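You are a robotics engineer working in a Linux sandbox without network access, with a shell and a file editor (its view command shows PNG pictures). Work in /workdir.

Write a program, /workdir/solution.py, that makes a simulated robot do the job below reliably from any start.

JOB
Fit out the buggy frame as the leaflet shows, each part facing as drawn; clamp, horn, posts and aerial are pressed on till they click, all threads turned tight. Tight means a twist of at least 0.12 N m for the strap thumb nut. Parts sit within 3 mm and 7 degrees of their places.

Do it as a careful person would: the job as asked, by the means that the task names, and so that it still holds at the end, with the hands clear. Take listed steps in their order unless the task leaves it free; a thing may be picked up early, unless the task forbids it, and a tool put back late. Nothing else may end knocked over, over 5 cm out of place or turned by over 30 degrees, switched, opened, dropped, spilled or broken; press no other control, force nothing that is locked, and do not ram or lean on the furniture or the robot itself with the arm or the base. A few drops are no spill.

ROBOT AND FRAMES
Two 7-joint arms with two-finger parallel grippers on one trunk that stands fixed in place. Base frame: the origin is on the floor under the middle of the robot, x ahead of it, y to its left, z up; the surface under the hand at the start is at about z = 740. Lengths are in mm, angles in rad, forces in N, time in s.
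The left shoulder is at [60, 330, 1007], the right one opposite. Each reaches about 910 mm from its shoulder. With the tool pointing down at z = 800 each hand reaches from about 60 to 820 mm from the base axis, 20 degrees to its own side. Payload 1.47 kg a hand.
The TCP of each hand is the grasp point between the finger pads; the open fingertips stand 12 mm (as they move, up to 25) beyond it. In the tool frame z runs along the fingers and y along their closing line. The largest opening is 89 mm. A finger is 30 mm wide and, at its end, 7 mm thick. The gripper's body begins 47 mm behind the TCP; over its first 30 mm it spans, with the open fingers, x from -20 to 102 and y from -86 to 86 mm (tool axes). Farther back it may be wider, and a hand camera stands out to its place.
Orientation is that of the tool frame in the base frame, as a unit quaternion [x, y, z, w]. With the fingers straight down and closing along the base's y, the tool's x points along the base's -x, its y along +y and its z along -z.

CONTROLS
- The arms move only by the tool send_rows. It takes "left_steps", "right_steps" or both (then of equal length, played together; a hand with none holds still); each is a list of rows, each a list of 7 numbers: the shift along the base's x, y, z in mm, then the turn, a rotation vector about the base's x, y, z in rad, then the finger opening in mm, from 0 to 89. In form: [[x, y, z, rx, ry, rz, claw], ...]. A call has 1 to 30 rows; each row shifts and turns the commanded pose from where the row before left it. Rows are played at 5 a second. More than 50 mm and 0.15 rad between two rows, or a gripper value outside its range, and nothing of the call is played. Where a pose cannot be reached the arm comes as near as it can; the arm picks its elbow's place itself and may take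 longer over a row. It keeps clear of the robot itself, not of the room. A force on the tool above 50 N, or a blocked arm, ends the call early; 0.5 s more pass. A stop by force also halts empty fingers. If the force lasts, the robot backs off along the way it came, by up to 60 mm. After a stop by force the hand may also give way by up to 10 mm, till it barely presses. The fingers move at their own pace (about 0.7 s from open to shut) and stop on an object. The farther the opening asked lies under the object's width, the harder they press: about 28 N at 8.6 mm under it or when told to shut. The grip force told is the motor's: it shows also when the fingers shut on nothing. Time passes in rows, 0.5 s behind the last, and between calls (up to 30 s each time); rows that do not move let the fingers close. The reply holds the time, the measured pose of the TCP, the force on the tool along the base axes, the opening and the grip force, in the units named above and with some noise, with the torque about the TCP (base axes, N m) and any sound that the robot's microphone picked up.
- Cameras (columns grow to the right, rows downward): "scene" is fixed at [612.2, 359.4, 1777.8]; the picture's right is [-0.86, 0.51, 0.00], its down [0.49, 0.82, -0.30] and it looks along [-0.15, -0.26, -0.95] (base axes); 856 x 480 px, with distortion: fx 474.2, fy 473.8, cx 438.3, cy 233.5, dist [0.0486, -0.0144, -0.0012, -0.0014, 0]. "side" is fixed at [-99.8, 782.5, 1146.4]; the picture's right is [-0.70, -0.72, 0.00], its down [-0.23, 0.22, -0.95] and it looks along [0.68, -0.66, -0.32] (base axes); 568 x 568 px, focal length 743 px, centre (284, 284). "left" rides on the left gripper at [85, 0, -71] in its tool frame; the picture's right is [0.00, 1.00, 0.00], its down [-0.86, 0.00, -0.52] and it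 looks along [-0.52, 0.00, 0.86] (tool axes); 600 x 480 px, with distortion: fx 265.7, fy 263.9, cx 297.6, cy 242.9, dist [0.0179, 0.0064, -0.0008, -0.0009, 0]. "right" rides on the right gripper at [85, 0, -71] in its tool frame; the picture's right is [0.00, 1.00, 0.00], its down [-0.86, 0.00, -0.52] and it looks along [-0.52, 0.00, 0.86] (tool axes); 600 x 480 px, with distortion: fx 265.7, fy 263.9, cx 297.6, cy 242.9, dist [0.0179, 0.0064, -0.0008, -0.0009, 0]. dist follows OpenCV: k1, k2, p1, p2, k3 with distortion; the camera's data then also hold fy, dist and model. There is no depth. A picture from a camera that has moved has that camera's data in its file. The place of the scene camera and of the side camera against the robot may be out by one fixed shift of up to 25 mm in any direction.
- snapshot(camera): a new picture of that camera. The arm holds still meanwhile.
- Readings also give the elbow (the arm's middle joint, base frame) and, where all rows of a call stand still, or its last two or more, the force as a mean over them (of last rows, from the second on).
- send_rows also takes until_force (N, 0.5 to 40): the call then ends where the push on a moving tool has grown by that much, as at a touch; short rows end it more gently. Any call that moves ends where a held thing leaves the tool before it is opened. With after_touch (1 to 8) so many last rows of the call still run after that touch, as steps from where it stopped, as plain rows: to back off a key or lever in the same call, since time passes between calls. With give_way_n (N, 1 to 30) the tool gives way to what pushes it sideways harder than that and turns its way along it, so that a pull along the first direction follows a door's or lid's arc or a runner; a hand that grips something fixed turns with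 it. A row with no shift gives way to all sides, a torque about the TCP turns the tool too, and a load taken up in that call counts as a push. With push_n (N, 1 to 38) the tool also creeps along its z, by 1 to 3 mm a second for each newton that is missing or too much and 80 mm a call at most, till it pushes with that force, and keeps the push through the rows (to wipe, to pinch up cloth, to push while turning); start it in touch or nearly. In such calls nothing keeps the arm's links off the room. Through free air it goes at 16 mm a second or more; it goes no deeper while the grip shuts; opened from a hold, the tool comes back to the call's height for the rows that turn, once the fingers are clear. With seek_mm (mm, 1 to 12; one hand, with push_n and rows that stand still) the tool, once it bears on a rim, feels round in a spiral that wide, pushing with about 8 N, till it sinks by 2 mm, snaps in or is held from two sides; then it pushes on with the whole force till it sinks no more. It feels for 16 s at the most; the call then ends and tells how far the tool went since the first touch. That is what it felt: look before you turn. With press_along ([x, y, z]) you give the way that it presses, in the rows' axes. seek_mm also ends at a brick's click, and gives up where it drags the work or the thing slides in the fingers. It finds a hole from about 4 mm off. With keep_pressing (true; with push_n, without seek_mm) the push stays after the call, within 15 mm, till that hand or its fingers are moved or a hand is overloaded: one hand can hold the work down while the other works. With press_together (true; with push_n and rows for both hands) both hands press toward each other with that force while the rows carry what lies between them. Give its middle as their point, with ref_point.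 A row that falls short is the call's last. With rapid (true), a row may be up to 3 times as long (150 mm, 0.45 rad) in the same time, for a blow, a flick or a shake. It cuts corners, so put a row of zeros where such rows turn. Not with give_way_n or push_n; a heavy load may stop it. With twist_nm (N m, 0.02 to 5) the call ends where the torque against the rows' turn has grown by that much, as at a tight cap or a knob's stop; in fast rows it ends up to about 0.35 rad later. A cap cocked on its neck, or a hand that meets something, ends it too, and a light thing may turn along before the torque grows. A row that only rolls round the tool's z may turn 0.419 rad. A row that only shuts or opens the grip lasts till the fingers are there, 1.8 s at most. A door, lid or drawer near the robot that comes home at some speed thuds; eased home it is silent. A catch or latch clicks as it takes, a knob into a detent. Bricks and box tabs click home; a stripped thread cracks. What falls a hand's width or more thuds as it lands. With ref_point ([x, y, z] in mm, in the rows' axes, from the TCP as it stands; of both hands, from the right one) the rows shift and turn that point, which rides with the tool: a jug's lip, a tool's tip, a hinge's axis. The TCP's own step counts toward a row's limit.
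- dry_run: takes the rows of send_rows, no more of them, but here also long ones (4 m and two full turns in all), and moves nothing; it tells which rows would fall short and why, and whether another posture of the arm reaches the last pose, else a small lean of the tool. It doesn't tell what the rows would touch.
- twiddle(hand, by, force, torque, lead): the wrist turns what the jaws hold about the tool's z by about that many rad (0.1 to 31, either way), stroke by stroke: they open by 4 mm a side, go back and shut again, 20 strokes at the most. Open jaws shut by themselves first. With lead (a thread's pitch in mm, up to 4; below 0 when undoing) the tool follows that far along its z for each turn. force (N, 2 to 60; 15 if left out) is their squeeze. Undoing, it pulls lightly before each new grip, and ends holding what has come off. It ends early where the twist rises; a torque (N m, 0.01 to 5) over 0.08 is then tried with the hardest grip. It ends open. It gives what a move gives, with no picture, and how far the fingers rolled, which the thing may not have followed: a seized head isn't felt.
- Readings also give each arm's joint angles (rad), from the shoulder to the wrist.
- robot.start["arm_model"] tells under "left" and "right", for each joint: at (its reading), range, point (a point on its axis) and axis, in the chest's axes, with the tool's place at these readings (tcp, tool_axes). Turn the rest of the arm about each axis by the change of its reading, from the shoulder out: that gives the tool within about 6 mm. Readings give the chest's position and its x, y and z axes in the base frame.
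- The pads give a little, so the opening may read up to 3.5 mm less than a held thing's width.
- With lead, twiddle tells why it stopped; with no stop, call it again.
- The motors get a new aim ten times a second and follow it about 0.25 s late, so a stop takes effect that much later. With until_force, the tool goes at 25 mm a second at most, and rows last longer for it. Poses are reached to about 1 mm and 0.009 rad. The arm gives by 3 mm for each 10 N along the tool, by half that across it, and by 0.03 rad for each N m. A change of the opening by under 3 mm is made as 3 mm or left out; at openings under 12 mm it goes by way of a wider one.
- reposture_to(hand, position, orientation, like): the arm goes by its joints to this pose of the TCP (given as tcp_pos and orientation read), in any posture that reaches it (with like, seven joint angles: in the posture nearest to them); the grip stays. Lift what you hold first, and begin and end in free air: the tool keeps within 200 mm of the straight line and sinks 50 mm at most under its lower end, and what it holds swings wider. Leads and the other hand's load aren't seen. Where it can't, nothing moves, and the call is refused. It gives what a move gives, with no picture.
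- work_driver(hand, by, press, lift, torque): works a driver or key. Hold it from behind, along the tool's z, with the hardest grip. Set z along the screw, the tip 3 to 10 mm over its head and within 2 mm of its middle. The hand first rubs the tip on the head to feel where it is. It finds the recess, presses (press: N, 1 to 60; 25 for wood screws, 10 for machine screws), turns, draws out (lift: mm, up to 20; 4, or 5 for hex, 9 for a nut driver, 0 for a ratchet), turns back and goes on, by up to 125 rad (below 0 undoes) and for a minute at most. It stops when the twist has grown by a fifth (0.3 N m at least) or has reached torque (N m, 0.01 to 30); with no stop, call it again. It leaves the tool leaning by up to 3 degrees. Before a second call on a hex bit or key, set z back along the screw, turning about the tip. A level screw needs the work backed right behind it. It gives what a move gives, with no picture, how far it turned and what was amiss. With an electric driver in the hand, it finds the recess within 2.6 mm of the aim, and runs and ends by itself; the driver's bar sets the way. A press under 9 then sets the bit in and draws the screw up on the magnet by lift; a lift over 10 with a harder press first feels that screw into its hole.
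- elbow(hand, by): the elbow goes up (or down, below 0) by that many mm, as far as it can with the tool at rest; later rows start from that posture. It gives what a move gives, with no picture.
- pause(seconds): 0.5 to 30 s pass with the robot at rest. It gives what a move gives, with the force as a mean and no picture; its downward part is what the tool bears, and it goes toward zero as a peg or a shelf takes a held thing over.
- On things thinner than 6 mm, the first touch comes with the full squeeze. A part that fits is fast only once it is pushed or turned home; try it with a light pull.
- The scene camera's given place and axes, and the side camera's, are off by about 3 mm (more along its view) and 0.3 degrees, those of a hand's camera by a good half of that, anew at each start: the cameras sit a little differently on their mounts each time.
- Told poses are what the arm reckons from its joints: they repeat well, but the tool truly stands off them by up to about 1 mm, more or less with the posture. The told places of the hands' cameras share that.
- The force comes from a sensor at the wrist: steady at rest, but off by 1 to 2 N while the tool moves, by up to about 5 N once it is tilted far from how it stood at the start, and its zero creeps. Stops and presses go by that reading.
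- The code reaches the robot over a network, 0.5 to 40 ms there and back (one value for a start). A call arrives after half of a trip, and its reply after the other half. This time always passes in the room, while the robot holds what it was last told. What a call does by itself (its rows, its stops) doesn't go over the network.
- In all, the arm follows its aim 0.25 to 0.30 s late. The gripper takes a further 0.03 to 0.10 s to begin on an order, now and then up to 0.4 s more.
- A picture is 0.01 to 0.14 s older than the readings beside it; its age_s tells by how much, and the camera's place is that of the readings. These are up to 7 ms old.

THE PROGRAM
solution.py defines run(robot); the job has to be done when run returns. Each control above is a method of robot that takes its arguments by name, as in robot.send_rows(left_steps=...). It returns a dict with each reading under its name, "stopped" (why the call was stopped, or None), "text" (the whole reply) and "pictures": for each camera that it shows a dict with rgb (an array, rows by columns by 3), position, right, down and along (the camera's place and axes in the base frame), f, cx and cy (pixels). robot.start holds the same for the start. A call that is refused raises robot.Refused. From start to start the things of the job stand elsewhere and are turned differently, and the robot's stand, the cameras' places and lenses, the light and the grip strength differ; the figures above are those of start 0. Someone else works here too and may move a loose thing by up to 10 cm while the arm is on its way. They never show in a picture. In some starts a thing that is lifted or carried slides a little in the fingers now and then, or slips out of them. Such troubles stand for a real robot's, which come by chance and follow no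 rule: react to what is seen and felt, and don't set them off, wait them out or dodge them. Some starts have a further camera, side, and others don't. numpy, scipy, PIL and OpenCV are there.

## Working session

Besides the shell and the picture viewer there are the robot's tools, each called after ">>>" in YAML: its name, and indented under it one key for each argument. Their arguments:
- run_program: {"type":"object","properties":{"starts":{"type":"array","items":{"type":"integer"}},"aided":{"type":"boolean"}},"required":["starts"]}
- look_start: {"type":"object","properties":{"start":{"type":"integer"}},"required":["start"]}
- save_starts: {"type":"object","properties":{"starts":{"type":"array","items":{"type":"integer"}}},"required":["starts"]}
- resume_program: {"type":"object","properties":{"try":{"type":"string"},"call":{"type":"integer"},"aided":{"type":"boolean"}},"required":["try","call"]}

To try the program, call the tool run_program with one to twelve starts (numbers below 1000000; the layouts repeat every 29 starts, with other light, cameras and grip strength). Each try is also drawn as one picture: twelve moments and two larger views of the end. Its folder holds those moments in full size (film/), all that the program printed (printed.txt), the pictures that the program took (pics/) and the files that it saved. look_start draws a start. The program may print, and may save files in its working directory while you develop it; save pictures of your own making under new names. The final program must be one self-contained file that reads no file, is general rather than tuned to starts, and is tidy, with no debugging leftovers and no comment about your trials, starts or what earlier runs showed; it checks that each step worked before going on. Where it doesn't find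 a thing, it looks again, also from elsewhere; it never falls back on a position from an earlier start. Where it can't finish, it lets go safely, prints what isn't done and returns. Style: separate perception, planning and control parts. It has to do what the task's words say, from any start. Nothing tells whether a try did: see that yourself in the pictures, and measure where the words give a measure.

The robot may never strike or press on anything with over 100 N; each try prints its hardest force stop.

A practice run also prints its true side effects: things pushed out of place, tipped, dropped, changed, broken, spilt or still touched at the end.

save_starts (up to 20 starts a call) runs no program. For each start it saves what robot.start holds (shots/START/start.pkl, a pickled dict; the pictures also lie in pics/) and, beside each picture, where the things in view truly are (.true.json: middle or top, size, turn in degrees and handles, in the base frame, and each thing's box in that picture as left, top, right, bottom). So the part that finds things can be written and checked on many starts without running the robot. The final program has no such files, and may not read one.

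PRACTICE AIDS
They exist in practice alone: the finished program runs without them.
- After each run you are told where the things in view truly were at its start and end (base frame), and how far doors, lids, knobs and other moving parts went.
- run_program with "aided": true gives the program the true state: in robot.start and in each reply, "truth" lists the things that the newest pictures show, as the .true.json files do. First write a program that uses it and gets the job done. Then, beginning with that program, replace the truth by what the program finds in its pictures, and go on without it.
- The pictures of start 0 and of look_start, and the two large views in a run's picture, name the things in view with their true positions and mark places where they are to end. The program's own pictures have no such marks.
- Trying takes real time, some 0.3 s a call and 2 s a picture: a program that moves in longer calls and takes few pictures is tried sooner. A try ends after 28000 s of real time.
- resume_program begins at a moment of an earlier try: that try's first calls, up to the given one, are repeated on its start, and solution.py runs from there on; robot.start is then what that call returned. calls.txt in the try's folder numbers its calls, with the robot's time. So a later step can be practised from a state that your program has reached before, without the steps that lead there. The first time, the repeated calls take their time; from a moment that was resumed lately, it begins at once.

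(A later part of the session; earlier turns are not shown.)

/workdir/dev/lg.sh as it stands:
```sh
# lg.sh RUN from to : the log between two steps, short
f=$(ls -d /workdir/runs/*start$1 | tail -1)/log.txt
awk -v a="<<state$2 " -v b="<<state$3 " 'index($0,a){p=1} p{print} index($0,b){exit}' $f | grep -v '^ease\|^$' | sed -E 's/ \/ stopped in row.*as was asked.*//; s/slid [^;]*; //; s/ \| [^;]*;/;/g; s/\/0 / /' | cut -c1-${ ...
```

>>> run_program:
  starts: [174,175,176,177,178,179,180,181,182,183]
  aided: true

```text
start 174: the program ran to its end; ended at 1204 s after 669 calls; force stops 0; side effects: none; picture: runs/038_start174/film.png
truly, at the start (base frame, mm): buggy motor middle [557.0, 420.0, 758.0], turned 94.0 degrees; speed controller middle [462.0, 416.0, 751.0], turned 44.0 degrees; receiver middle [356.0, 371.0, 749.0], turned -46.0 degrees; steering servo middle [397.0, -137.0, 762.0], turned -110.0 degrees; drive pack middle [393.0, 224.0, 751.0], turned 168.0 degrees; pack strap middle [453.0, 13.0, 749.0], turned -92.0 degrees; front buffer middle [470.0, 301.0, 749.0], turned -86.0 degrees; buffer brace middle [355.0, 111.0, 748.0], turned 163.0 degrees; short red damper stay middle [636.0, -145.0, 767.0], turned -87.0 degrees; tall blue damper stay middle [639.0, -201.0, 774.0], turned -87.0 degrees; motor clamp middle [740.0, 376.0, 748.0], turned 102.0 degrees; strap thumb nut middle [361.0, 15.0, 746.0], turned 72.0 degrees; body post middle [524.0, -149.0, 778.0], turned -87.0 degrees; strap thumb nut middle [771.0, -178.0, 746.0], turned -18.0 degrees; body post middle [527.0, -209.0, 778.0], turned -87.0 degrees; servo horn middle [397.0, -30.0, 746.0], turned 104.0 degrees
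truly, at the end (base frame, mm): buggy motor middle [615.0, 181.0, 762.0], turned -91.0 degrees; speed controller middle [613.0, 121.0, 755.0], turned -91.0 degrees; receiver middle [612.0, 79.0, 753.0], turned 89.0 degrees; steering servo middle [612.0, 36.0, 766.0], turned -91.0 degrees; drive pack middle [538.0, 110.0, 755.0], turned 89.0 degrees; pack strap middle [538.0, 111.0, 776.0], turned 89.0 degrees; front buffer middle [574.0, -79.0, 753.0], turned -91.0 degrees; buffer brace middle [574.0, -77.0, 770.0], turned 90.0 degrees; short red damper stay middle [575.0, -19.0, 789.0], turned -91.0 degrees; tall blue damper stay middle [577.0, 239.0, 796.0], turned -91.0 degrees; motor clamp middle [615.0, 175.0, 767.0], turned 89.0 degrees; strap thumb nut middle [537.0, 32.0, 779.0], turned -95.0 degrees; body post middle [602.0, -77.0, 797.0], turned 138.0 degrees; strap thumb nut middle [539.0, 188.0, 779.0], turned -135.0 degrees; body post middle [546.0, -76.0, 797.0], turned -88.0 degrees; servo horn middle [602.0, 26.0, 791.0], turned -90.0 degrees
motor: the motor is not home
All parts are fitted.

start 175: the program ran to its end; ended at 1122 s after 617 calls; force stops 0; side effects: none; picture: runs/038_start175/film.png
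truly, at the start (base frame, mm): buggy motor middle [833.0, 364.0, 758.0], turned 89.0 degrees; speed controller middle [370.0, 271.0, 751.0], turned -37.0 degrees; receiver middle [437.0, 260.0, 749.0], turned 170.0 degrees; steering servo middle [360.0, -138.0, 762.0], turned -55.0 degrees; drive pack middle [389.0, 171.0, 751.0], turned -28.0 degrees; pack strap middle [444.0, -63.0, 749.0], turned -84.0 degrees; front buffer middle [544.0, 280.0, 749.0], turned -97.0 degrees; buffer brace middle [364.0, -25.0, 748.0], turned 67.0 degrees; short red damper stay middle [640.0, -200.0, 767.0], turned -92.0 degrees; tall blue damper stay middle [639.0, -256.0, 774.0], turned -92.0 degrees; motor clamp middle [459.0, 364.0, 748.0], turned -150.0 degrees; strap thumb nut middle [357.0, -245.0, 746.0], turned 149.0 degrees; body post middle [528.0, -195.0, 778.0], turned -92.0 degrees; strap thumb nut middle [777.0, -207.0, 746.0], turned 180.0 degrees; body post middle [526.0, -255.0, 778.0], turned -92.0 degrees; servo horn middle [376.0, 55.0, 746.0], turned 135.0 degrees
truly, at the end (base frame, mm): buggy motor middle [617.0, 128.0, 762.0], turned -91.0 degrees; speed controller middle [614.0, 67.0, 755.0], turned -90.0 degrees; receiver middle [614.0, 25.0, 753.0], turned 89.0 degrees; steering servo middle [613.0, -18.0, 766.0], turned -90.0 degrees; drive pack middle [540.0, 55.0, 755.0], turned -90.0 degrees; pack strap middle [539.0, 55.0, 776.0], turned 90.0 degrees; front buffer middle [577.0, -133.0, 753.0], turned -90.0 degrees; buffer brace middle [577.0, -131.0, 770.0], turned 90.0 degrees; short red damper stay middle [577.0, -72.0, 789.0], turned 89.0 degrees; tall blue damper stay middle [579.0, 185.0, 796.0], turned 90.0 degrees; motor clamp middle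 [616.0, 121.0, 767.0], turned -90.0 degrees; strap thumb nut middle [539.0, -22.0, 779.0], turned -25.0 degrees; body post middle [605.0, -131.0, 797.0], turned -83.0 degrees; strap thumb nut middle [540.0, 134.0, 779.0], turned 84.0 degrees; body post middle [549.0, -130.0, 797.0], turned -92.0 degrees; servo horn middle [604.0, -28.0, 791.0], turned -90.0 degrees
nut: the nut slipped out of the fingers
All parts are fitted.

start 176: the program ran to its end; ended at 1127 s after 652 calls; force stops 0; side effects: none; picture: runs/038_start176/film.png
truly, at the start (base frame, mm): buggy motor middle [835.0, 135.0, 758.0], turned 49.0 degrees; speed controller middle [471.0, 152.0, 751.0], turned 175.0 degrees; receiver middle [562.0, 224.0, 749.0], turned 117.0 degrees; steering servo middle [345.0, -397.0, 762.0], turned 101.0 degrees; drive pack middle [428.0, 45.0, 751.0], turned -84.0 degrees; pack strap middle [431.0, -195.0, 749.0], turned 82.0 degrees; front buffer middle [330.0, -34.0, 749.0], turned 173.0 degrees; buffer brace middle [367.0, -205.0, 748.0], turned -14.0 degrees; short red damper stay middle [665.0, -382.0, 767.0], turned -94.0 degrees; tall blue damper stay middle [661.0, -438.0, 774.0], turned -94.0 degrees; motor clamp middle [353.0, 85.0, 748.0], turned -156.0 degrees; strap thumb nut middle [314.0, -137.0, 746.0], turned -30.0 degrees; body post middle [553.0, -372.0, 778.0], turned -94.0 degrees; strap thumb nut middle [441.0, -337.0, 746.0], turned -30.0 degrees; body post middle [549.0, -432.0, 778.0], turned -94.0 degrees; servo horn middle [476.0, -319.0, 746.0], turned 178.0 degrees
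truly, at the end (base frame, mm): buggy motor middle [617.0, -25.0, 762.0], turned -90.0 degrees; speed controller middle [615.0, -86.0, 755.0], turned -90.0 degrees; receiver middle [615.0, -128.0, 753.0], turned -90.0 degrees; steering servo middle [615.0, -170.0, 766.0], turned -90.0 degrees; drive pack middle [541.0, -98.0, 755.0], turned 90.0 degrees; pack strap middle [541.0, -98.0, 776.0], turned -90.0 degrees; front buffer middle [578.0, -286.0, 753.0], turned -90.0 degrees; buffer brace middle [578.0, -283.0, 770.0], turned 90.0 degrees; short red damper stay middle [578.0, -226.0, 789.0], turned -90.0 degrees; tall blue damper stay middle [579.0, 32.0, 796.0], turned -90.0 degrees; motor clamp middle [616.0, -32.0, 767.0], turned -90.0 degrees; strap thumb nut middle [540.0, -20.0, 779.0], turned 97.0 degrees; body post middle [606.0, -284.0, 797.0], turned 8.0 degrees; strap thumb nut middle [540.0, -176.0, 779.0], turned -35.0 degrees; body post middle [550.0, -284.0, 797.0], turned -126.0 degrees; servo horn middle [606.0, -181.0, 791.0], turned -86.0 degrees
horn: the horn is not home
horn: the horn is not home
buffer: the buffer moved in the fingers
All parts are fitted.

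start 177: the program ran to its end; ended at 1208 s after 671 calls; force stops 0; side effects: none; picture: runs/038_start177/film.png
truly, at the start (base frame, mm): buggy motor middle [452.0, 378.0, 758.0], turned 171.0 degrees; speed controller middle [514.0, 315.0, 751.0], turned 4.0 degrees; receiver middle [293.0, 73.0, 749.0], turned -170.0 degrees; steering servo middle [290.0, -114.0, 762.0], turned -6.0 degrees; drive pack middle [335.0, 238.0, 751.0], turned -168.0 degrees; pack strap middle [362.0, -3.0, 749.0], turned -95.0 degrees; front buffer middle [732.0, 380.0, 749.0], turned 60.0 degrees; buffer brace middle [298.0, -18.0, 748.0], turned -20.0 degrees; short red damper stay middle [592.0, -152.0, 767.0], turned -86.0 degrees; tall blue damper stay middle [596.0, -208.0, 774.0], turned -86.0 degrees; motor clamp middle [314.0, 385.0, 748.0], turned 51.0 degrees; strap thumb nut middle [771.0, -198.0, 746.0], turned -63.0 degrees; body post middle [481.0, -158.0, 778.0], turned -86.0 degrees; strap thumb nut middle [399.0, -178.0, 748.0], turned 150.0 degrees; body post middle [485.0, -217.0, 778.0], turned -86.0 degrees; servo horn middle [683.0, -209.0, 746.0], turned -69.0 degrees
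truly, at the end (base frame, mm): buggy motor middle [568.0, 182.0, 762.0], turned -91.0 degrees; speed controller middle [566.0, 121.0, 755.0], turned -90.0 degrees; receiver middle [565.0, 79.0, 753.0], turned -90.0 degrees; steering servo middle [565.0, 36.0, 766.0], turned -90.0 degrees; drive pack middle [491.0, 110.0, 755.0], turned 90.0 degrees; pack strap middle [492.0, 110.0, 776.0], turned 90.0 degrees; front buffer middle [529.0, -79.0, 753.0], turned -90.0 degrees; buffer brace middle [529.0, -76.0, 770.0], turned -90.0 degrees; short red damper stay middle [528.0, -18.0, 789.0], turned -90.0 degrees; tall blue damper stay middle [530.0, 240.0, 796.0], turned 90.0 degrees; motor clamp middle [568.0, 176.0, 767.0], turned 90.0 degrees; strap thumb nut middle [492.0, 188.0, 779.0], turned -102.0 degrees; body post middle [556.0, -76.0, 797.0], turned -10.0 degrees; strap thumb nut middle [491.0, 32.0, 779.0], turned 139.0 degrees; body post middle [500.0, -76.0, 797.0], turned -70.0 degrees; servo horn middle [556.0, 27.0, 791.0], turned -92.0 degrees
motor: the motor is not home
All parts are fitted.

start 178: the program ran to its end; ended at 1355 s after 786 calls; force stops 0; side effects: none; picture: runs/038_start178/film.png
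truly, at the start (base frame, mm): buggy motor middle [484.0, 304.0, 763.0], turned 162.0 degrees; speed controller middle [350.0, 114.0, 751.0], turned 75.0 degrees; receiver middle [372.0, -35.0, 749.0], turned 77.0 degrees; steering servo middle [343.0, -89.0, 762.0], turned 110.0 degrees; drive pack middle [440.0, 90.0, 751.0], turned -86.0 degrees; pack strap middle [438.0, -97.0, 749.0], turned -90.0 degrees; front buffer middle [475.0, 205.0, 749.0], turned -95.0 degrees; buffer brace middle [359.0, -215.0, 748.0], turned -28.0 degrees; short red damper stay middle [630.0, -242.0, 767.0], turned -89.0 degrees; tall blue damper stay middle [631.0, -298.0, 774.0], turned -89.0 degrees; motor clamp middle [358.0, 213.0, 748.0], turned -12.0 degrees; strap thumb nut middle [783.0, -350.0, 746.0], turned -179.0 degrees; body post middle [518.0, -241.0, 778.0], turned -89.0 degrees; strap thumb nut middle [380.0, -312.0, 746.0], turned 126.0 degrees; body post middle [519.0, -301.0, 778.0], turned -89.0 degrees; servo horn middle [753.0, -248.0, 746.0], turned 83.0 degrees
truly, at the end (base frame, mm): buggy motor middle [609.0, 76.0, 762.0], turned -88.0 degrees; speed controller middle [608.0, 15.0, 755.0], turned 92.0 degrees; receiver middle [609.0, -27.0, 753.0], turned -88.0 degrees; steering servo middle [610.0, -70.0, 766.0], turned -88.0 degrees; drive pack middle [534.0, 1.0, 755.0], turned -88.0 degrees; pack strap middle [534.0, 1.0, 776.0], turned -89.0 degrees; front buffer middle [577.0, -186.0, 753.0], turned -88.0 degrees; buffer brace middle [577.0, -183.0, 770.0], turned -88.0 degrees; short red damper stay middle [576.0, -126.0, 789.0], turned -88.0 degrees; tall blue damper stay middle [568.0, 132.0, 796.0], turned -89.0 degrees; motor clamp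 middle [608.0, 69.0, 767.0], turned 92.0 degrees; strap thumb nut middle [532.0, 79.0, 779.0], turned -156.0 degrees; body post middle [549.0, -185.0, 797.0], turned 23.0 degrees; strap thumb nut middle [536.0, -77.0, 779.0], turned -4.0 degrees; body post middle [605.0, -183.0, 797.0], turned 2.0 degrees; servo horn middle [601.0, -80.0, 791.0], turned -90.0 degrees
motor: the motor is not where it was
pack: the pack slipped out of the fingers
clamp: the clamp slipped out of the fingers
buffer: the buffer moved in the fingers
strap: the fingers missed the strap
All parts are fitted.

start 179: the program ran to its end; ended at 1153 s after 669 calls; force stops 0; side effects: none; picture: runs/038_start179/film.png
truly, at the start (base frame, mm): buggy motor middle [485.0, 250.0, 758.0], turned -53.0 degrees; speed controller middle [746.0, 294.0, 751.0], turned 60.0 degrees; receiver middle [424.0, 166.0, 749.0], turned -30.0 degrees; steering servo middle [359.0, -273.0, 762.0], turned -166.0 degrees; drive pack middle [344.0, 150.0, 751.0], turned -76.0 degrees; pack strap middle [444.0, -103.0, 749.0], turned -93.0 degrees; front buffer middle [491.0, 330.0, 749.0], turned 85.0 degrees; buffer brace middle [359.0, -111.0, 748.0], turned 144.0 degrees; short red damper stay middle [650.0, -253.0, 767.0], turned -90.0 degrees; tall blue damper stay middle [650.0, -309.0, 774.0], turned -90.0 degrees; motor clamp middle [443.0, 82.0, 748.0], turned 23.0 degrees; strap thumb nut middle [340.0, 34.0, 746.0], turned -115.0 degrees; body post middle [538.0, -251.0, 778.0], turned -90.0 degrees; strap thumb nut middle [428.0, -251.0, 746.0], turned -65.0 degrees; body post middle [538.0, -311.0, 778.0], turned -90.0 degrees; servo horn middle [567.0, -219.0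, 746.0], turned -1.0 degrees
truly, at the end (base frame, mm): buggy motor middle [620.0, 80.0, 762.0], turned -91.0 degrees; speed controller middle [617.0, 20.0, 755.0], turned 89.0 degrees; receiver middle [617.0, -23.0, 753.0], turned -91.0 degrees; steering servo middle [616.0, -66.0, 766.0], turned -92.0 degrees; drive pack middle [543.0, 8.0, 755.0], turned 89.0 degrees; pack strap middle [544.0, 9.0, 776.0], turned -91.0 degrees; front buffer middle [578.0, -181.0, 753.0], turned -92.0 degrees; buffer brace middle [578.0, -178.0, 770.0], turned 89.0 degrees; short red damper stay middle [579.0, -120.0, 789.0], turned 89.0 degrees; tall blue damper stay middle [583.0, 138.0, 796.0], turned -91.0 degrees; motor clamp middle [620.0, 73.0, 767.0], turned 89.0 degrees; strap thumb nut middle [545.0, 87.0, 779.0], turned 54.0 degrees; body post middle [606.0, -179.0, 797.0], turned 104.0 degrees; strap thumb nut middle [542.0, -69.0, 779.0], turned -61.0 degrees; body post middle [550.0, -178.0, 797.0], turned -91.0 degrees; servo horn middle [606.0, -76.0, 791.0], turned -92.0 degrees
motor: the motor is not home
clamp: the clamp slipped out of the fingers
All parts are fitted.

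start 180: the program ran to its end; ended at 1682 s after 989 calls; force stops 0; side effects: none; picture: runs/038_start180/film.png
truly, at the start (base frame, mm): buggy motor middle [766.0, 420.0, 760.0], turned -108.0 degrees; speed controller middle [453.0, 297.0, 751.0], turned 101.0 degrees; receiver middle [483.0, -31.0, 749.0], turned -170.0 degrees; steering servo middle [414.0, 46.0, 762.0], turned -90.0 degrees; drive pack middle [482.0, 82.0, 751.0], turned -94.0 degrees; pack strap middle [390.0, -269.0, 749.0], turned 97.0 degrees; front buffer middle [601.0, 364.0, 749.0], turned 111.0 degrees; buffer brace middle [471.0, -113.0, 748.0], turned -135.0 degrees; short red damper stay middle [807.0, -220.0, 767.0], turned -89.0 degrees; tall blue damper stay middle [809.0, -276.0, 774.0], turned -89.0 degrees; motor clamp middle [631.0, 270.0, 748.0], turned 51.0 degrees; strap thumb nut middle [579.0, -198.0, 746.0], turned -25.0 degrees; body post middle [695.0, -221.0, 778.0], turned -89.0 degrees; strap thumb nut middle [402.0, -107.0, 746.0], turned 90.0 degrees; body post middle [697.0, -281.0, 778.0], turned -89.0 degrees; servo horn middle [518.0, -174.0, 746.0], turned 68.0 degrees
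truly, at the end (base frame, mm): buggy motor middle [668.0, 127.0, 762.0], turned -90.0 degrees; speed controller middle [666.0, 67.0, 755.0], turned 90.0 degrees; receiver middle [665.0, 25.0, 753.0], turned 90.0 degrees; steering servo middle [666.0, -18.0, 766.0], turned -90.0 degrees; drive pack middle [592.0, 55.0, 755.0], turned 90.0 degrees; pack strap middle [592.0, 55.0, 776.0], turned -90.0 degrees; front buffer middle [629.0, -134.0, 753.0], turned -90.0 degrees; buffer brace middle [629.0, -131.0, 770.0], turned -90.0 degrees; short red damper stay middle [630.0, -73.0, 789.0], turned -90.0 degrees; tall blue damper stay middle [630.0, 185.0, 796.0], turned -90.0 degrees; motor clamp middle [668.0, 121.0, 767.0], turned 90.0 degrees; strap thumb nut middle [592.0, -23.0, 779.0], turned 158.0 degrees; body post middle [657.0, -131.0, 797.0], turned -58.0 degrees; strap thumb nut middle [592.0, 133.0, 779.0], turned -162.0 degrees; body post middle [601.0, -131.0, 797.0], turned 108.0 degrees; servo horn middle [657.0, -28.0, 791.0], turned -94.0 degrees
motor: the motor is not found
motor: the motor is not found
motor: the motor is not found
motor: the motor is not found
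motor: the motor is not found
All parts are fitted.

start 181: the program ran to its end; ended at 234 s after 139 calls; force stops 0; side effects: none; picture: runs/038_start181/film.png
truly, at the start (base frame, mm): buggy motor middle [475.0, 410.0, 758.0], turned 92.0 degrees; speed controller middle [559.0, 428.0, 751.0], turned -11.0 degrees; receiver middle [500.0, 321.0, 749.0], turned -175.0 degrees; steering servo middle [522.0, -220.0, 762.0], turned 103.0 degrees; drive pack middle [512.0, 190.0, 751.0], turned -90.0 degrees; pack strap middle [535.0, -9.0, 749.0], turned -86.0 degrees; front buffer middle [622.0, 315.0, 749.0], turned -91.0 degrees; buffer brace middle [451.0, -2.0, 748.0], turned 22.0 degrees; short red damper stay middle [750.0, -153.0, 767.0], turned -90.0 degrees; tall blue damper stay middle [750.0, -209.0, 774.0], turned -90.0 degrees; motor clamp middle [439.0, 239.0, 748.0], turned 52.0 degrees; strap thumb nut middle [443.0, -98.0, 746.0], turned 112.0 degrees; body post middle [638.0, -151.0, 778.0], turned -90.0 degrees; strap thumb nut middle [487.0, -134.0, 746.0], turned 78.0 degrees; body post middle [638.0, -211.0, 778.0], turned -90.0 degrees; servo horn middle [875.0, -267.0, 746.0], turned -30.0 degrees
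truly, at the end (base frame, mm): buggy motor middle [716.0, 184.0, 766.0], turned -84.0 degrees; speed controller middle [713.0, 124.0, 755.0], turned 91.0 degrees; receiver middle [714.0, 82.0, 753.0], turned 91.0 degrees; steering servo middle [715.0, 39.0, 766.0], turned -89.0 degrees; drive pack middle [512.0, 190.0, 751.0], turned -90.0 degrees; pack strap middle [535.0, -9.0, 749.0], turned -86.0 degrees; front buffer middle [622.0, 315.0, 749.0], turned -91.0 degrees; buffer brace middle [451.0, -2.0, 748.0], turned 22.0 degrees; short red damper stay middle [750.0, -153.0, 767.0], turned -90.0 degrees; tall blue damper stay middle [750.0, -209.0, 774.0], turned -90.0 degrees; motor clamp middle [439.0, 239.0, 748.0], turned 52.0 degrees; strap thumb nut middle [443.0, -98.0, 746.0], turned 112.0 degrees; body post middle [638.0, -151.0, 778.0], turned -90.0 degrees; strap thumb nut middle [487.0, -134.0, 746.0], turned 78.0 degrees; body post middle [638.0, -211.0, 778.0], turned -90.0 degrees; servo horn middle [875.0, -267.0, 746.0], turned -30.0 degrees
motor: the motor moved in the fingers
motor: there is no way to take the motor to its seat
motor: there is no way to take the motor to its seat
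motor: there is no way to take the motor to its seat
motor: there is no way to take the motor to its seat
Giving up: the motor could not be fitted.
Not done: motor, pack, horn, clamp, buffer, strap, brace, nut, tall stay, short stay, post, aerial.

start 182: the program ran to its end; ended at 1262 s after 760 calls; force stops 0; side effects: none; picture: runs/038_start182/film.png
truly, at the start (base frame, mm): buggy motor middle [473.0, 220.0, 758.0], turned 107.0 degrees; speed controller middle [486.0, 131.0, 751.0], turned -100.0 degrees; receiver middle [822.0, 99.0, 749.0], turned -178.0 degrees; steering servo middle [464.0, -426.0, 762.0], turned 164.0 degrees; drive pack middle [433.0, -20.0, 751.0], turned -21.0 degrees; pack strap middle [384.0, -376.0, 749.0], turned -92.0 degrees; front buffer middle [586.0, 141.0, 749.0], turned -84.0 degrees; buffer brace middle [421.0, -250.0, 748.0], turned 92.0 degrees; short red damper stay middle [709.0, -335.0, 767.0], turned -89.0 degrees; tall blue damper stay middle [710.0, -391.0, 774.0], turned -89.0 degrees; motor clamp middle [608.0, 222.0, 748.0], turned 162.0 degrees; strap thumb nut middle [472.0, -328.0, 746.0], turned -171.0 degrees; body post middle [597.0, -335.0, 778.0], turned -89.0 degrees; strap thumb nut middle [396.0, -186.0, 746.0], turned 0.0 degrees; body post middle [598.0, -395.0, 778.0], turned -89.0 degrees; servo horn middle [412.0, -91.0, 746.0], turned 94.0 degrees
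truly, at the end (base frame, mm): buggy motor middle [667.0, -24.0, 762.0], turned -90.0 degrees; speed controller middle [665.0, -84.0, 755.0], turned -90.0 degrees; receiver middle [665.0, -126.0, 753.0], turned -90.0 degrees; steering servo middle [665.0, -169.0, 766.0], turned -90.0 degrees; drive pack middle [591.0, -96.0, 755.0], turned -90.0 degrees; pack strap middle [591.0, -96.0, 776.0], turned 90.0 degrees; front buffer middle [629.0, -285.0, 753.0], turned -90.0 degrees; buffer brace middle [629.0, -282.0, 770.0], turned 90.0 degrees; short red damper stay middle [629.0, -224.0, 789.0], turned -90.0 degrees; tall blue damper stay middle [629.0, 34.0, 796.0], turned 90.0 degrees; motor clamp middle [667.0, -30.0, 767.0], turned 90.0 degrees; strap thumb nut middle [591.0, -175.0, 779.0], turned -164.0 degrees; body post middle [657.0, -282.0, 797.0], turned -29.0 degrees; strap thumb nut middle [591.0, -19.0, 779.0], turned 113.0 degrees; body post middle [601.0, -283.0, 797.0], turned 136.0 degrees; servo horn middle [656.0, -179.0, 791.0], turned -91.0 degrees
controller: the controller slipped out of the fingers
controller: the controller moved in the fingers
motor: the motor is not home
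tall stay: the tall stay moved in the fingers
All parts are fitted.

start 183: the program ran to its end; ended at 1764 s after 1170 calls; force stops 0; side effects: none; picture: runs/038_start183/film.png
truly, at the start (base frame, mm): buggy motor middle [757.0, 237.0, 758.0], turned -9.0 degrees; speed controller middle [493.0, 347.0, 751.0], turned -124.0 degrees; receiver middle [349.0, 83.0, 749.0], turned -17.0 degrees; steering servo middle [373.0, -279.0, 762.0], turned 154.0 degrees; drive pack middle [423.0, 96.0, 751.0], turned -95.0 degrees; pack strap middle [451.0, -110.0, 749.0], turned -95.0 degrees; front buffer middle [568.0, 279.0, 749.0], turned 178.0 degrees; buffer brace middle [378.0, -37.0, 748.0], turned 45.0 degrees; short red damper stay middle [642.0, -241.0, 767.0], turned -91.0 degrees; tall blue damper stay middle [641.0, -297.0, 774.0], turned -91.0 degrees; motor clamp middle [425.0, 263.0, 748.0], turned 116.0 degrees; strap thumb nut middle [436.0, -425.0, 746.0], turned -160.0 degrees; body post middle [530.0, -237.0, 778.0], turned -91.0 degrees; strap thumb nut middle [569.0, -350.0, 746.0], turned -135.0 degrees; body post middle [528.0, -297.0, 778.0], turned -91.0 degrees; servo horn middle [501.0, -369.0, 746.0], turned -54.0 degrees
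truly, at the end (base frame, mm): buggy motor middle [620.0, 78.0, 762.0], turned -91.0 degrees; speed controller middle [617.0, 18.0, 755.0], turned -91.0 degrees; receiver middle [616.0, -24.0, 753.0], turned -92.0 degrees; steering servo middle [615.0, -67.0, 766.0], turned -91.0 degrees; drive pack middle [543.0, 8.0, 755.0], turned 89.0 degrees; pack strap middle [543.0, 7.0, 776.0], turned -92.0 degrees; front buffer middle [576.0, -182.0, 753.0], turned -91.0 degrees; buffer brace middle [576.0, -179.0, 770.0], turned 89.0 degrees; short red damper stay middle [578.0, -121.0, 789.0], turned 89.0 degrees; tall blue damper stay middle [584.0, 137.0, 796.0], turned -92.0 degrees; motor clamp middle [620.0, 72.0, 767.0], turned 89.0 degrees; strap thumb nut middle [545.0, 86.0, 779.0], turned 127.0 degrees; body post middle [604.0, -179.0, 797.0], turned 179.0 degrees; strap thumb nut middle [541.0, -70.0, 779.0], turned -70.0 degrees; body post middle [548.0, -178.0, 797.0], turned 134.0 degrees; servo horn middle [606.0, -77.0, 791.0], turned -91.0 degrees
motor: the motor is not home
tall stay: the tall stay does not go into its seat
aerial: the fingers missed the aerial
aerial: the fingers missed the aerial
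aerial: the fingers missed the aerial
Giving up: the aerial could not be fitted.
Not done: aerial, tall stay, short stay.
```

```bash
cd /workdir; for s in 174 177 179; do echo "--- $s"; W=190 bash dev/lg.sh $s 2 3; done; grep -ho '^== [a-z ]*:\|weight [-0-9.]*' runs/038_*/log.txt | awk '/^==/{n=$2$3} /^weight/{w[n]=w[n]" "$2} END{for(k in w) print k,w[k]}' | cut -c1-200
```

```text
--- 174
<<state2 call 97 clock 167.5 real 246 cpu 32>>
#27 lying 0.62 -1.5 0.7 -0.0; TRUE [ 0.3 -1.1 -0. ] tilt 0/90 yaw 94.0/-87
== motor: left w36.0 last True square True cost 1.0 t=170.7 [0, 0] grip 35.9 False
weight 1.8 #28 held 0.38/146 0.2 -0.0 -0.0; TRUE [ 0.4 -0.6 -0.3] tilt 0/90 yaw 93.0/-86
#29 frame 0.67/361 -0.2 -1.1 -0.3; held 0.55/129 0.8 -0.0 -0.0; TRUE [-0.4  0.1 -0.6] tilt 0/91 yaw -91.0/89
#30 frame 0.68/329 -0.2 -0.2 0.0; held 0.61/130 0.1 -0.0 0.0; TRUE [-0.6 -0.4 -0.8] tilt 1/90 yaw -90.0/90
over [-0.8  0.1] down [0.5 0.5 0.5]
#31 frame 0.74/513 0.3 0.3 0.0; seated 0.72 3.6 0.3 0.0; TRUE [-0.7 -0.7  0.2] tilt 10/90 yaw -90.0/90
#32 seated 0.74 3.4 0.2 0.1; TRUE [-0.5 -0.6  0.2] tilt 10/90 yaw -90.0/90
!! motor: the motor is not home (call 122)
#33 #34 studied 0.76 -0.1 -0.2 0.1; TRUE [-0.4 -0.3  0.1] tilt 10/90 yaw -90.0/90
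#35 lying 0.74 0.0 -0.7 0.1; TRUE [-0.5  0.3  0. ] tilt 10/90 yaw -90.0/90
== motor: left w36.0 last True square True cost 1.2 t=208.1 [0, 0] grip 35.1 False
weight 1.9 #36 held 0.72/109 1.0 -0.0 0.0; TRUE [ 0.2 -0.4 -0.3] tilt 10/91 yaw -90.0/-89
#37 frame 0.68/359 -0.2 -0.1 -0.0; held 0.70/105 0.0 0.0 -0.0; TRUE [-0.1 -0.7 -0.5] tilt 11/90 yaw -90.0/-90
#38 frame 0.68/325 0.2 -0.1 0.0; held 0.72/101 0.1 -0.0 0.0; TRUE [-0.1 -0.4 -0.3] tilt 11/90 yaw -90.0/-90
over [-0.5 -0.8] down [-0.9  0.5  0.5]
#39 frame 0.77/521 -0.2 0.1 0.2; seated 0.74 1.0 0.2 0.0; TRUE [ 0.1 -0.4  0. ] tilt 15/90 yaw -90.0/90
<<state3 call 150 clock 229.0 real 309 cpu 37>>
--- 177
<<state2 call 104 clock 192.7 real 264 cpu 36>>
#28 lying 0.44 -0.4 -0.2 -0.0; TRUE [1.7 0.7 0. ] tilt 0/90 yaw 171.0/-10
== motor: left w36.0 last True square True cost 1.4 t=196.4 [0, 0] grip 35.9 False
weight 1.6 #29 held 0.44/135 0.8 -0.1 0.0; TRUE [0.6 0.1 0.2] tilt 0/92 yaw 170.0/170
#30 frame 0.68/359 -0.1 0.8 -0.1; held 0.50/128 -0.1 0.1 -0.0; TRUE [1.6 0.  0.6] tilt 2/90 yaw -90.0/-90
#31 frame 0.68/312 0.0 0.2 0.0; held 0.57/120 0.2 -0.1 -0.0; TRUE [ 1.8 -0.8  0.2] tilt 2/90 yaw -90.0/-90
over [ 1.1 -0.4] down [ 0.3 -0.3  1.3]
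#32 frame 0.75/508 -0.3 -0.1 -0.1; seated 0.66 3.6 -0.4 -0.0; TRUE [ 1.1 -0.9  0.8] tilt 9/90 yaw -90.0/90
#33 seated 0.70 3.5 -0.8 -0.1; TRUE [ 1.2 -0.5  0.9] tilt 9/90 yaw -90.0/90
!! motor: the motor is not home (call 129)
#34 #35 studied 0.66 0.0 -0.2 -0.0; TRUE [ 1.2 -0.3  0.9] tilt 9/90 yaw -90.0/90
#36 lying 0.71 -0.3 -0.1 -0.1; TRUE [ 1.5 -0.2  0.9] tilt 9/90 yaw -90.0/90
== motor: left w36.0 last True square True cost 1.1 t=231.5 [0, 0] grip 35.1 False
weight 1.3 #37 held 0.53/107 -0.0 -0.0 -0.0; TRUE [ 1.5 -0.1  0.6] tilt 9/92 yaw -90.0/-90
#38 frame 0.72/345 0.1 0.1 0.2; held 0.60/102 -0.1 0.1 0.0; TRUE [0.9 0.9 0.1] tilt 10/90 yaw -90.0/-90
#39 frame 0.66/302 0.1 0.3 0.1; held 0.80/93 0.6 -0.0 0.0; TRUE [ 1.7 -0.1  0. ] tilt 9/89 yaw -90.0/-90
#40 frame 0.67/321 -0.1 0.0 -0.0; held 0.76/98 0.0 -0.0 0.1; TRUE [1.6 0.1 0.4] tilt 9/90 yaw -90.0/-90
over [0.1 0.1] down [ 0.5 -0.6  0.2]
#41 frame 0.77/505 -0.1 -0.2 0.0; seated 0.71 1.0 -1.0 -0.0; TRUE [1.7 0.5 0.6] tilt 11/90 yaw -90.0/90
<<state3 call 157 clock 252.2 real 326 cpu 42>>
--- 179
<<state2 call 97 clock 161.2 real 230 cpu 33>>
#28 lying 0.54 -0.3 0.2 -0.0; TRUE [-1.   1.2 -0. ] tilt 0/90 yaw -53.0/126
== motor: left w36.0 last True square True cost 1.1 t=164.2 [0, 0] grip 36.0 False
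weight 1.9 #29 held 0.49/132 -1.3 -0.0 -0.0; TRUE [-1.8  1.6 -0.3] tilt 0/92 yaw -54.0/125
#30 frame 0.67/363 -0.1 0.7 -0.5; held 0.45/143 1.5 0.0 -0.1; TRUE [-0.5  0.9 -0.2] tilt 2/88 yaw -90.0/90
#31 frame 0.74/338 0.0 -0.6 0.0; held 0.50/136 0.1 -0.0 -0.1; TRUE [0.  1.2 0.1] tilt 1/90 yaw -90.0/90
over [0.3 0.4] down [ 0.3  0.3 -0.2]
#32 frame 0.74/530 -0.3 2.2 0.4; seated 0.67 -3.1 -2.0 -0.0; TRUE [ 0.3  1.3 -0.8] tilt 11/90 yaw -90.0/90
#33 seated 0.71 -3.2 -1.6 -0.0; TRUE [ 0.3  0.9 -0.8] tilt 11/90 yaw -90.0/90
!! motor: the motor is not home (call 122)
#34 #35 studied 0.72 0.1 -0.1 0.0; TRUE [ 0.2  1.  -0.8] tilt 11/90 yaw -90.0/90
#36 lying 0.66 -0.6 0.3 -0.1; TRUE [ 0.8  0.7 -0.8] tilt 11/90 yaw -90.0/90
== motor: left w36.0 last True square True cost 1.1 t=196.8 [0, 0] grip 35.4 False
weight 1.9 #37 held 0.63/123 -0.3 0.2 -0.0; TRUE [-0.3  0.6 -1.6] tilt 11/92 yaw -90.0/90
#38 frame 0.68/352 -0.1 -1.8 -0.0; held 0.67/115 0.0 -0.1 -0.0; TRUE [-0.4  1.2 -1.5] tilt 11/90 yaw -90.0/90
#39 frame 0.72/315 -0.2 -0.2 -0.0; held 0.69/115 0.1 -0.2 -0.0; TRUE [ 0.2  0.  -1.2] tilt 11/89 yaw -90.0/90
#40 frame 0.72/311 0.4 0.0 -0.0; held 0.71/117 0.1 0.1 -0.0; TRUE [-0.1  0.2 -2.2] tilt 11/90 yaw -90.0/90
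over [0.  0.1] rubs 6.8 down [-0.5  0.1  0.9]
#41 frame 0.77/520 -0.4 1.0 -0.1; seated 0.71 -0.4 -1.4 0.1; TRUE [-0.1  1.7 -0.7] tilt 11/90 yaw -90.0/89
<<state3 call 151 clock 218.0 real 288 cpu 38>>
brace:  0.2 0.0 0.5 0.7 0.2 0.3 0.2 0.1 0.2
receiver:  0.1 0.3 -0.1 0.5 0.1 0.4 0.2 0.0 0.1 0.4 0.1
tallstay:  0.5 0.8 0.3 0.3 0.1 0.7 0.5 0.5 0.2 0.1 0.5
aerial:  0.1 0.2 0.0 0.4 0.7 -0.2 0.0 -0.6
shortstay:  0.1 0.5 0.2 0.1 0.3 0.4 -0.1 0.1 0.3
horn:  0.2 0.6 0.4 0.2 0.1 0.1 -0.2 0.2 0.2 0.2 -0.1 0.0 0.2 0.1 0.3 0.1 0.3 0.1 0.1 0.1 0.2 0.1
servo:  0.6 0.6 0.4 0.7 0.8 0.9 0.7 0.7 0.5 0.4
nut:  0.3 0.1 0.3 -0.1 -0.1 0.3 -0.2 0.2 0.2 0.3 -0.1 0.1 0.1 0.2 -0.1 0.3 0.4 0.3 0.5 -0.1 0.1 0.4 0.1
clamp:  0.5 0.7 0.3 0.5 0.8 0.6 0.8 0.8 0.6 0.4 -0.2 1.0 0.7 0.8 0.7 0.6 0.3 0.3 1.0 0.7 0.9
strap:  0.1 0.2 0.3 0.0 0.2 0.3 0.4 0.5 -0.1
motor:  1.8 1.9 1.7 1.3 1.6 1.3 1.7 1.9 1.9 1.8 1.9 1.5 1.5 1.7 2.1
post:  0.1 0.3 0.3 0.4 0.4 0.2 0.2 0.7 0.2 0.2 0.1 -0.2 -0.1 0.1 0.0 0.3 0.1 0.3 0.0 0.4 0.3
pack:  3.3 3.4 3.1 3.5 3.5 3.3 3.5 3.3 3.2 3.6
buffer:  0.4 -0.3 0.2 0.0 0.1 0.2 0.3 0.1 0.2
controller:  0.8 0.6 0.5 0.6 0.7 0.4 0.8 0.3 0.6 0.5 0.5 0.4
```

```bash
cd /workdir; echo "--- 181"; W=200 bash dev/lg.sh 181 2 3 | head -24; echo "--- 180"; W=200 bash dev/lg.sh 180 2 3 | cut -c1-260 | head -30; grep missing runs/038_*/log.txt | cut -c1-20,70-
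```

```text
--- 181
<<state2 call 103 clock 187.4 real 249 cpu 35>>
#28 lying 0.51 -0.8 -0.5 -0.0; TRUE [-0.5 -0.1 -0. ] tilt 0/90 yaw 92.0/-89
== motor: left w36.0 last True square True cost 1.6 t=191.1 [0, 0] grip 35.8 False
weight 1.9 #29 held 0.05/101 -2.0 -0.2 -0.0; TRUE [  0.5   0.  -15.9] tilt 8/90 yaw 92.0/91
#30 frame 0.65/368 0.0 0.9 -0.1; held 0.07/96 -2.0 -0.2 -0.0; TRUE [ -0.2   1.1 -15.7] tilt 7/90 yaw -90.0/-90
#31 frame 0.65/342 0.4 0.2 -0.0; held 0.70/80 0.7 0.0 14.8; TRUE [-0.2  0.3 -0.6] tilt 11/90 yaw -90.0/-90
!! motor: the motor moved in the fingers (call 117)
!! motor: there is no way to take the motor to its seat (call 118)
!! motor: there is no way to take the motor to its seat (call 119)
!! motor: there is no way to take the motor to its seat (call 120)
!! motor: there is no way to take the motor to its seat (call 121)
!! motor: there is no way to take the motor to its seat (call 122)
!! motor: there is no way to take the motor to its seat (call 123)
!! motor: there is no way to take the motor to its seat (call 124)
!! motor: there is no way to take the motor to its seat (call 125)
!! motor: there is no way to take the motor to its seat (call 126)
!! motor: there is no way to take the motor to its seat (call 127)
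!! motor: there is no way to take the motor to its seat (call 128)
!! motor: there is no way to take the motor to its seat (call 129)
!! motor: there is no way to take the motor to its seat (call 130)
!! motor: there is no way to take the motor to its seat (call 131)
!! motor: there is no way to take the motor to its seat (call 132)
!! motor: there is no way to take the motor to its seat (call 133)
!! motor: there is no way to take the motor to its seat (call 134)
--- 180
<<state2 call 102 clock 167.6 real 242 cpu 39>>
#29 #30 #31 #32 #33 #34 #35 #36 #37 #38 #39 #40 
!! motor: the motor is not found (call 150)
#41 #42 #43 #44 #45 #46 #47 #48 #49 #50 #51 #52 
!! motor: the motor is not found (call 201)
#53 #54 #55 #56 #57 #58 #59 #60 #61 #62 #63 #64 
!! motor: the motor is not found (call 252)
#65 #66 #67 #68 #69 #70 #71 #72 #73 #74 #75 #76 
!! motor: the motor is not found (call 305)
#77 #78 #79 #80 #81 #82 #83 #84 #85 #86 #87 #88 
!! motor: the motor is not found (call 356)
#89 #90 #91 #92 #93 #94 #95 #96 #97 #98 #99 #100 
!! motor: the motor is not found (call 407)
#101 #102 #103 #104 #105 #106 #107 #108 #109 #110 #111 #112 
!! motor: the motor is not found (call 459)
#113 #114 #115 #116 #117 #118 #119 #120 #121 hunted motor [766. 420. 758.] 0.56
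#122 #123 studied 0.55 TRUE [ 0.8 -0.5  2. ] tilt 14/90 yaw -108.0/71
#124 #125 studied 0.52 1.1 0.2 -0.0; TRUE [-0.4 -0.6  2. ] tilt 14/90 yaw -108.0/74
#126 lying 0.48 -0.8 -1.6 0.0; TRUE [0.4 1.  2. ] tilt 14/90 yaw -108.0/70
== motor: left w36.0 last True square True cost 2.3 t=783.2 [0, 0] grip 35.7 False
weight 1.8 #127 held 0.38/141 -2.4 0.3 -0.1; TRUE [1.5 3.  3.3] tilt 14/84 yaw -111.0/-110
#128 frame 0.65/381 -0.0 -0.7 -0.2; held 0.32/151 2.5 -0.2 -0.0; TRUE [1.3 1.  2.5] tilt 10/88 yaw -91.0/-90
#129 frame 0.61/380 0.2 0.4 -0.0; held 0.54/142 0.8 -0.1 -1.3; TRUE [ 1.4 -0.   2.2] tilt 9/89 yaw -91.0/-90
#130 frame 0.59/393 -0.0 -0.2 -0.0; held 0.54/138 0.2 -0.0 -0.0; TRUE [ 1.  -0.1  1.6] tilt 9/89 yaw -90.0/-90
#131 frame 0.62/391 0.1 0.3 -0.0; held 0.54/138 0.0 0.0 -0.0; TRUE [ 0.6 -1.   2.2] tilt 9/90 yaw -90.0/-90
over [-0.1 -0.8] down [0.1 0.1 2.3]
#132 frame 0.66/501 -0.1 1.4 0.3; seated 0.74 0.6 -1.1 0.1; TRUE [ 0.7 -0.2  1.6] tilt 11/90 yaw -90.0/91
<<state3 call 536 clock 808.1 real 750 cpu 105>>
runs/038_start174/long []
runs/038_start175/long []
runs/038_start176/long []
runs/038_start177/long []
runs/038_start178/long []
runs/038_start179/long []
runs/038_start180/long ['motor']
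runs/038_start181/long []
runs/038_start182/long []
runs/038_start183/long []
```

```bash
cd /workdir; echo "--- 183"; W=200 bash dev/lg.sh 183 11 12 | grep -v '^over' | head -24; W=230 bash dev/lg.sh 183 15 16 | head -40
```

```text
--- 183
<<state11 call 497 clock 959.0 real 1190 cpu 86>>
#103 lying 0.95 -0.4 0.6 0.0; TRUE [ 1.   0.1 -0.1] tilt 0/0 yaw -91.0/89
== tall stay: right w5.0 last True square True cost 1.1 t=962.3 [0, 0] grip 4.8 False
weight 0.1 #104 held 1.00/52 -0.1 0.0 -0.0; TRUE [0.4 0.  0.5] tilt 0 yaw -91.0/89
#105 frame 0.57/396 1.3 1.0 0.1; held 0.88/52 0.3 -0.1 -0.0; TRUE [-0.8  0.8 -0.2] tilt 0 yaw 88.0/-92
#106 frame 0.59/426 0.2 -0.3 -0.0; held 0.94/53 1.5 -0.1 -0.0; TRUE [ 2.   0.7 -0.1] tilt 0/3 yaw 89.0/-91
#107 frame 0.56/425 0.1 0.0 -0.0; held 0.93/54 0.7 0.0 -0.0; TRUE [ 2.1  0.5 -0.7] tilt 4/1 yaw 88.0/-92
#108 frame 0.54/433 0.2 -0.2 -0.0; held 0.95/55 0.5 0.0 -0.0; TRUE [3.3 0.7 0.2] tilt 5/1 yaw 89.0/-91
#109 frame 0.61/457 0.2 0.0 -0.3; held 0.82/57 -0.1 -0.0 -0.0; TRUE [ 2.7  0.4 -0.3] tilt 6 yaw 88.0/-92
#110 frame 0.56/433 -0.0 0.1 -0.0; held 0.93/55 0.0 0.0 -0.0; TRUE [ 2.7 -0.1 -0.1] tilt 6 yaw 89.0/-91
!! tall stay: the tall stay does not go into its seat (call 660)
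#111 held 0.74/54 -0.3 0.1 -0.0; TRUE [-0.   3.3  0.4] tilt 6 yaw -180.0/1
put True [0.2 0.5 0.8]
#112 #113 rests 0.96 [0. 0. 1.] TRUE [-0.2 -0.6  0.2] tilt 0 yaw 179.0/-0
#114 lying 0.92 -0.2 0.2 -0.0; TRUE [ 0.  -0.8  0.2] tilt 0/0 yaw 179.0/-1
== tall stay: left w5.0 last True square True cost 0.4 t=1175.0 [0, 0] grip 4.8 False
weight 0.5 #115 held 0.98/53 0.4 -0.2 0.0; TRUE [-0.7 -0.4  0.3] tilt 0/1 yaw 179.0/179
#116 frame 0.57/387 -1.3 0.8 -0.1; held 0.96/53 0.2 0.2 -0.0; TRUE [-0.6 -0.7  0.2] tilt 1 yaw -91.0/-91
#117 frame 0.51/394 0.1 -0.1 -0.0; held 0.96/53 0.1 0.1 -0.0; TRUE [-0.7 -0.6  0.3] tilt 1/1 yaw -91.0/-91
#118 frame 0.57/430 -0.0 -0.2 0.2; seated 0.88 1.4 0.2 0.0; TRUE [-1.6 -0.5 -0.7] tilt 0/0 yaw -92.0/-92
<<state12 call 701 clock 1196.8 real 1451 cpu 93>>
<<state15 call 787 clock 1299.6 real 1592 cpu 98>>
#136 hunted aerial [ 634. -280.  753.] 0.74
#137 #138 studied 0.8 
#139 #140 studied 0.81 -0.4 -0.0 0.0; 
#141 lying 0.74 1.9 0.7 0.0; 
== aerial: right w3.0 last False square True cost 20.5 t=1319.7 [7, 7] missed by [-0.3 -0.6  7.6]
!! aerial: the fingers missed the aerial (call 808)
#142 hunted aerial [ 633. -281.  753.] 0.76
#143 #144 studied 0.81 
#145 #146 studied 0.81 -0.2 0.1 0.0; 
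#147 lying 0.78 -0.1 -0.2 0.0; 
== aerial: right w3.0 last False square True cost 20.9 t=1344.1 [7, 7] missed by [-0.5 -0.7  7.2]
!! aerial: the fingers missed the aerial (call 829)
#148 hunted aerial [ 638. -280.  753.] 0.6
#149 #150 studied 0.83 
#151 #152 studied 0.84 -0.5 -0.2 -0.0; 
#153 lying 0.77 1.4 0.6 0.0; 
== aerial: right w3.0 last False square True cost 23.5 t=1369.3 [6, 7] missed by [0.7 0.1 4.8]
!! aerial: the fingers missed the aerial (call 850)
#154 hunted aerial [ 633. -281.  753.] 0.78
#155 #156 studied 0.82 
#157 #158 studied 0.84 -0.3 0.0 -0.0; 
#159 lying 0.80 0.3 -0.1 0.0; 
== aerial: right w3.0 last False square True cost 25.2 t=1395.5 [11, 7] missed by [ 0.7 -0.1  7. ]
!! aerial: the fingers missed the aerial (call 871)
#160 hunted aerial [ 634. -281.  753.] 0.8
#161 #162 studied 0.81 
#163 #164 studied 0.78 -0.6 0.3 0.0; 
#165 lying 0.74 0.8 -0.3 0.0; 
== aerial: right w3.0 last False square True cost 26.5 t=1421.7 [7, 7] missed by [-1.1  1.2  7.4]
!! aerial: the fingers missed the aerial (call 892)
#166 hunted aerial [ 635. -281.  753.] 0.77
#167 #168 studied 0.81 
#169 #170 studied 0.84 0.5 0.1 1.3; 
#171 lying 0.80 0.7 -0.2 0.0; 
== aerial: right w3.0 last False square True cost 27.6 t=1447.0 [9, 7] missed by [-0.6  0.1  4.5]
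!! aerial: the fingers missed the aerial (call 913)
#172 hunted aerial [ 634. -281.  753.] 0.77
#173 #174 studied 0.82 
#175 #176 studied 0.83 0.1 -0.5 0.0; 
```

```bash
cd /workdir; grep -n 'review\|heard\|stopped:' runs/038_start183/log.txt | cut -c1-200 | head -12; cat dev/m.py; cat dev/show.py | head -30
```

```text
136:#95 frame 0.51/259 -2.0 2.9 0.1 | 0.0 -0.0 -0.7; twiddled [-1.6 -0.5 24.7] fingers rolled: 14.94 / strokes: 7 / stopped: the twist at the wrist rose to the torque asked for
147:#101 frame 0.47/372 1.6 -0.3 -0.1 | -0.0 -0.0 -0.4; twiddled [-1.2 -0.2 25.4] fingers rolled: 16.458 / strokes: 8 / stopped: the twist at the wrist rose to the torque asked for
215:#129     review: aerial has moved
"""m.py RUN:n:name ... crops round things"""
from lib import *
ims=[];R={}
for a in sys.argv[1:]:
    run,n,name=a.split(':'); r=R.setdefault(run,None) or Run(run); R[run]=r; n=int(n); v=r.view(n)
    T=[t for t in r.looks[n]['truth'] if t['name']==TRUE[name.replace('_',' ')]]; p=np.array(min(T,key=lambda t:np.linalg.norm(v.tool[:3,3]-t['centre']))['centre'])
    c=v.project(p[None])[0] if hasattr(v,'project') else None
    h=int(os.environ.get('H',70)); im=cv2.getRectSubPix(np.clip(255*(np.clip(v.rgb[...,::-1],0,255)/255)**0.75,0,255).astype(np.uint8),(2*h,2*h),tuple(map(float,c)))
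    im=cv2.resize(im,(320,320),interpolation=cv2.INTER_CUBIC); cv2.putText(im,a[4:],(2,12),0,0.45,(255,255,0),1); ims.append(im)
cv2.imwrite('/workdir/out/m1.png',tile(ims,min(len(ims),4),320))
"""show.py RUN n[:name] ...  name: thing name, 'held' or 'raw'; draws the state after the look"""
from lib import *
r=Run(sys.argv[1]); ims=[]; size=int(os.environ.get('SIZE',330))
for a in sys.argv[2:]:
    n,_,name=a.partition(':'); n=int(n); v=r.view(n); sc,held=r.scene(n,os.environ.get('WHEN','after'))
    if name=='raw': im=np.clip(255*(np.clip(v.rgb[...,::-1],0,255)/255)**0.8,0,255).astype(np.uint8)
    else:
        th=held if name in ('','held') else min(sc.named(name.replace('_',' ')),key=lambda t:np.linalg.norm(t.middle-v.tool[:3,3]))
        im=draw(v,*th.body,v.gripper+sc.bodies(th),k=size,pad=20)
    cv2.putText(im,a,(2,12),0,0.45,(255,255,0),1); ims.append(im)
cv2.imwrite('/workdir/out/m1.png',tile(ims,min(len(ims),int(os.environ.get('COLS',4))),size))
```

```bash
cd /workdir; export OMP_NUM_THREADS=1 OPENBLAS_NUM_THREADS=1; sed -n 149,175p runs/038_start183/log.txt | grep -c over; sed -n 205,216p runs/038_start183/log.txt | cut -c1-160; SIZE=500 COLS=3 python3 dev/show.py 038_start183 103:raw 111:raw 114:raw 119:raw 137:raw 141:raw
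```

```text
17
<<state13 call 723 clock 1230.6 real 1488 cpu 95>>
#124 lying 0.84/0 0.5 0.2 -0.0 | 0.0 -0.0 -1.0; TRUE [-0.4  0.5  0.2] tilt 0/0 yaw -91.0/-1
== post: right w6.9 last True square True cost -0.2 t=1235.0 [0, 0] grip 6.8 False
weight 0.4 #125 held 0.82/33 -0.5 -0.1 -0.0 | -0.2 0.2 0.0; TRUE [-1.4  0.8 -0.2] tilt 0/0 yaw -91.0/164
#126 frame 0.47/216 -0.4 -0.2 0.1 | -0.0 0.0 0.3; held 0.52/21 0.1 -0.1 0.0 | 0.2 -0.0 0.0; TRUE [ 0.7  0.8 -0.1] tilt 1/0 yaw 179.0/74
#127 frame 0.40/196 0.1 0.0 -0.0 | -0.0 -0.0 -0.0; held 0.79/28 -0.0 0.2 0.0 | 0.1 -0.1 -0.0; TRUE [-0.1  1.1  0.1] tilt 0/0 yaw 179.0/74
over [-0.7  0.5] down [-0.6 -0.4  3.7]
(-0N -2.2) (3N -3.4) (7N -3.5) (11N -3.7) (15N -4.5 click) (19N -4.5 click) press [-0.1 -0.2 -4.5] [-5.6, -3.4, 19.4] True
#128 frame 0.60/233 0.3 0.3 0.2 | 0.1 0.0 0.1; TRUE [-0.5 -0.4 -1.2] tilt 0/0 yaw 178.0/-91
<<state14 call 753 clock 1264.0 real 1536 cpu 96>>
#129     review: aerial has moved
lying 0.80/0 -1.2 -0.8 -0.0 | -0.0 0.0 -1.7; TRUE [0.1 0.7 0.2] tilt 0/0 yaw -91.0/-2
```

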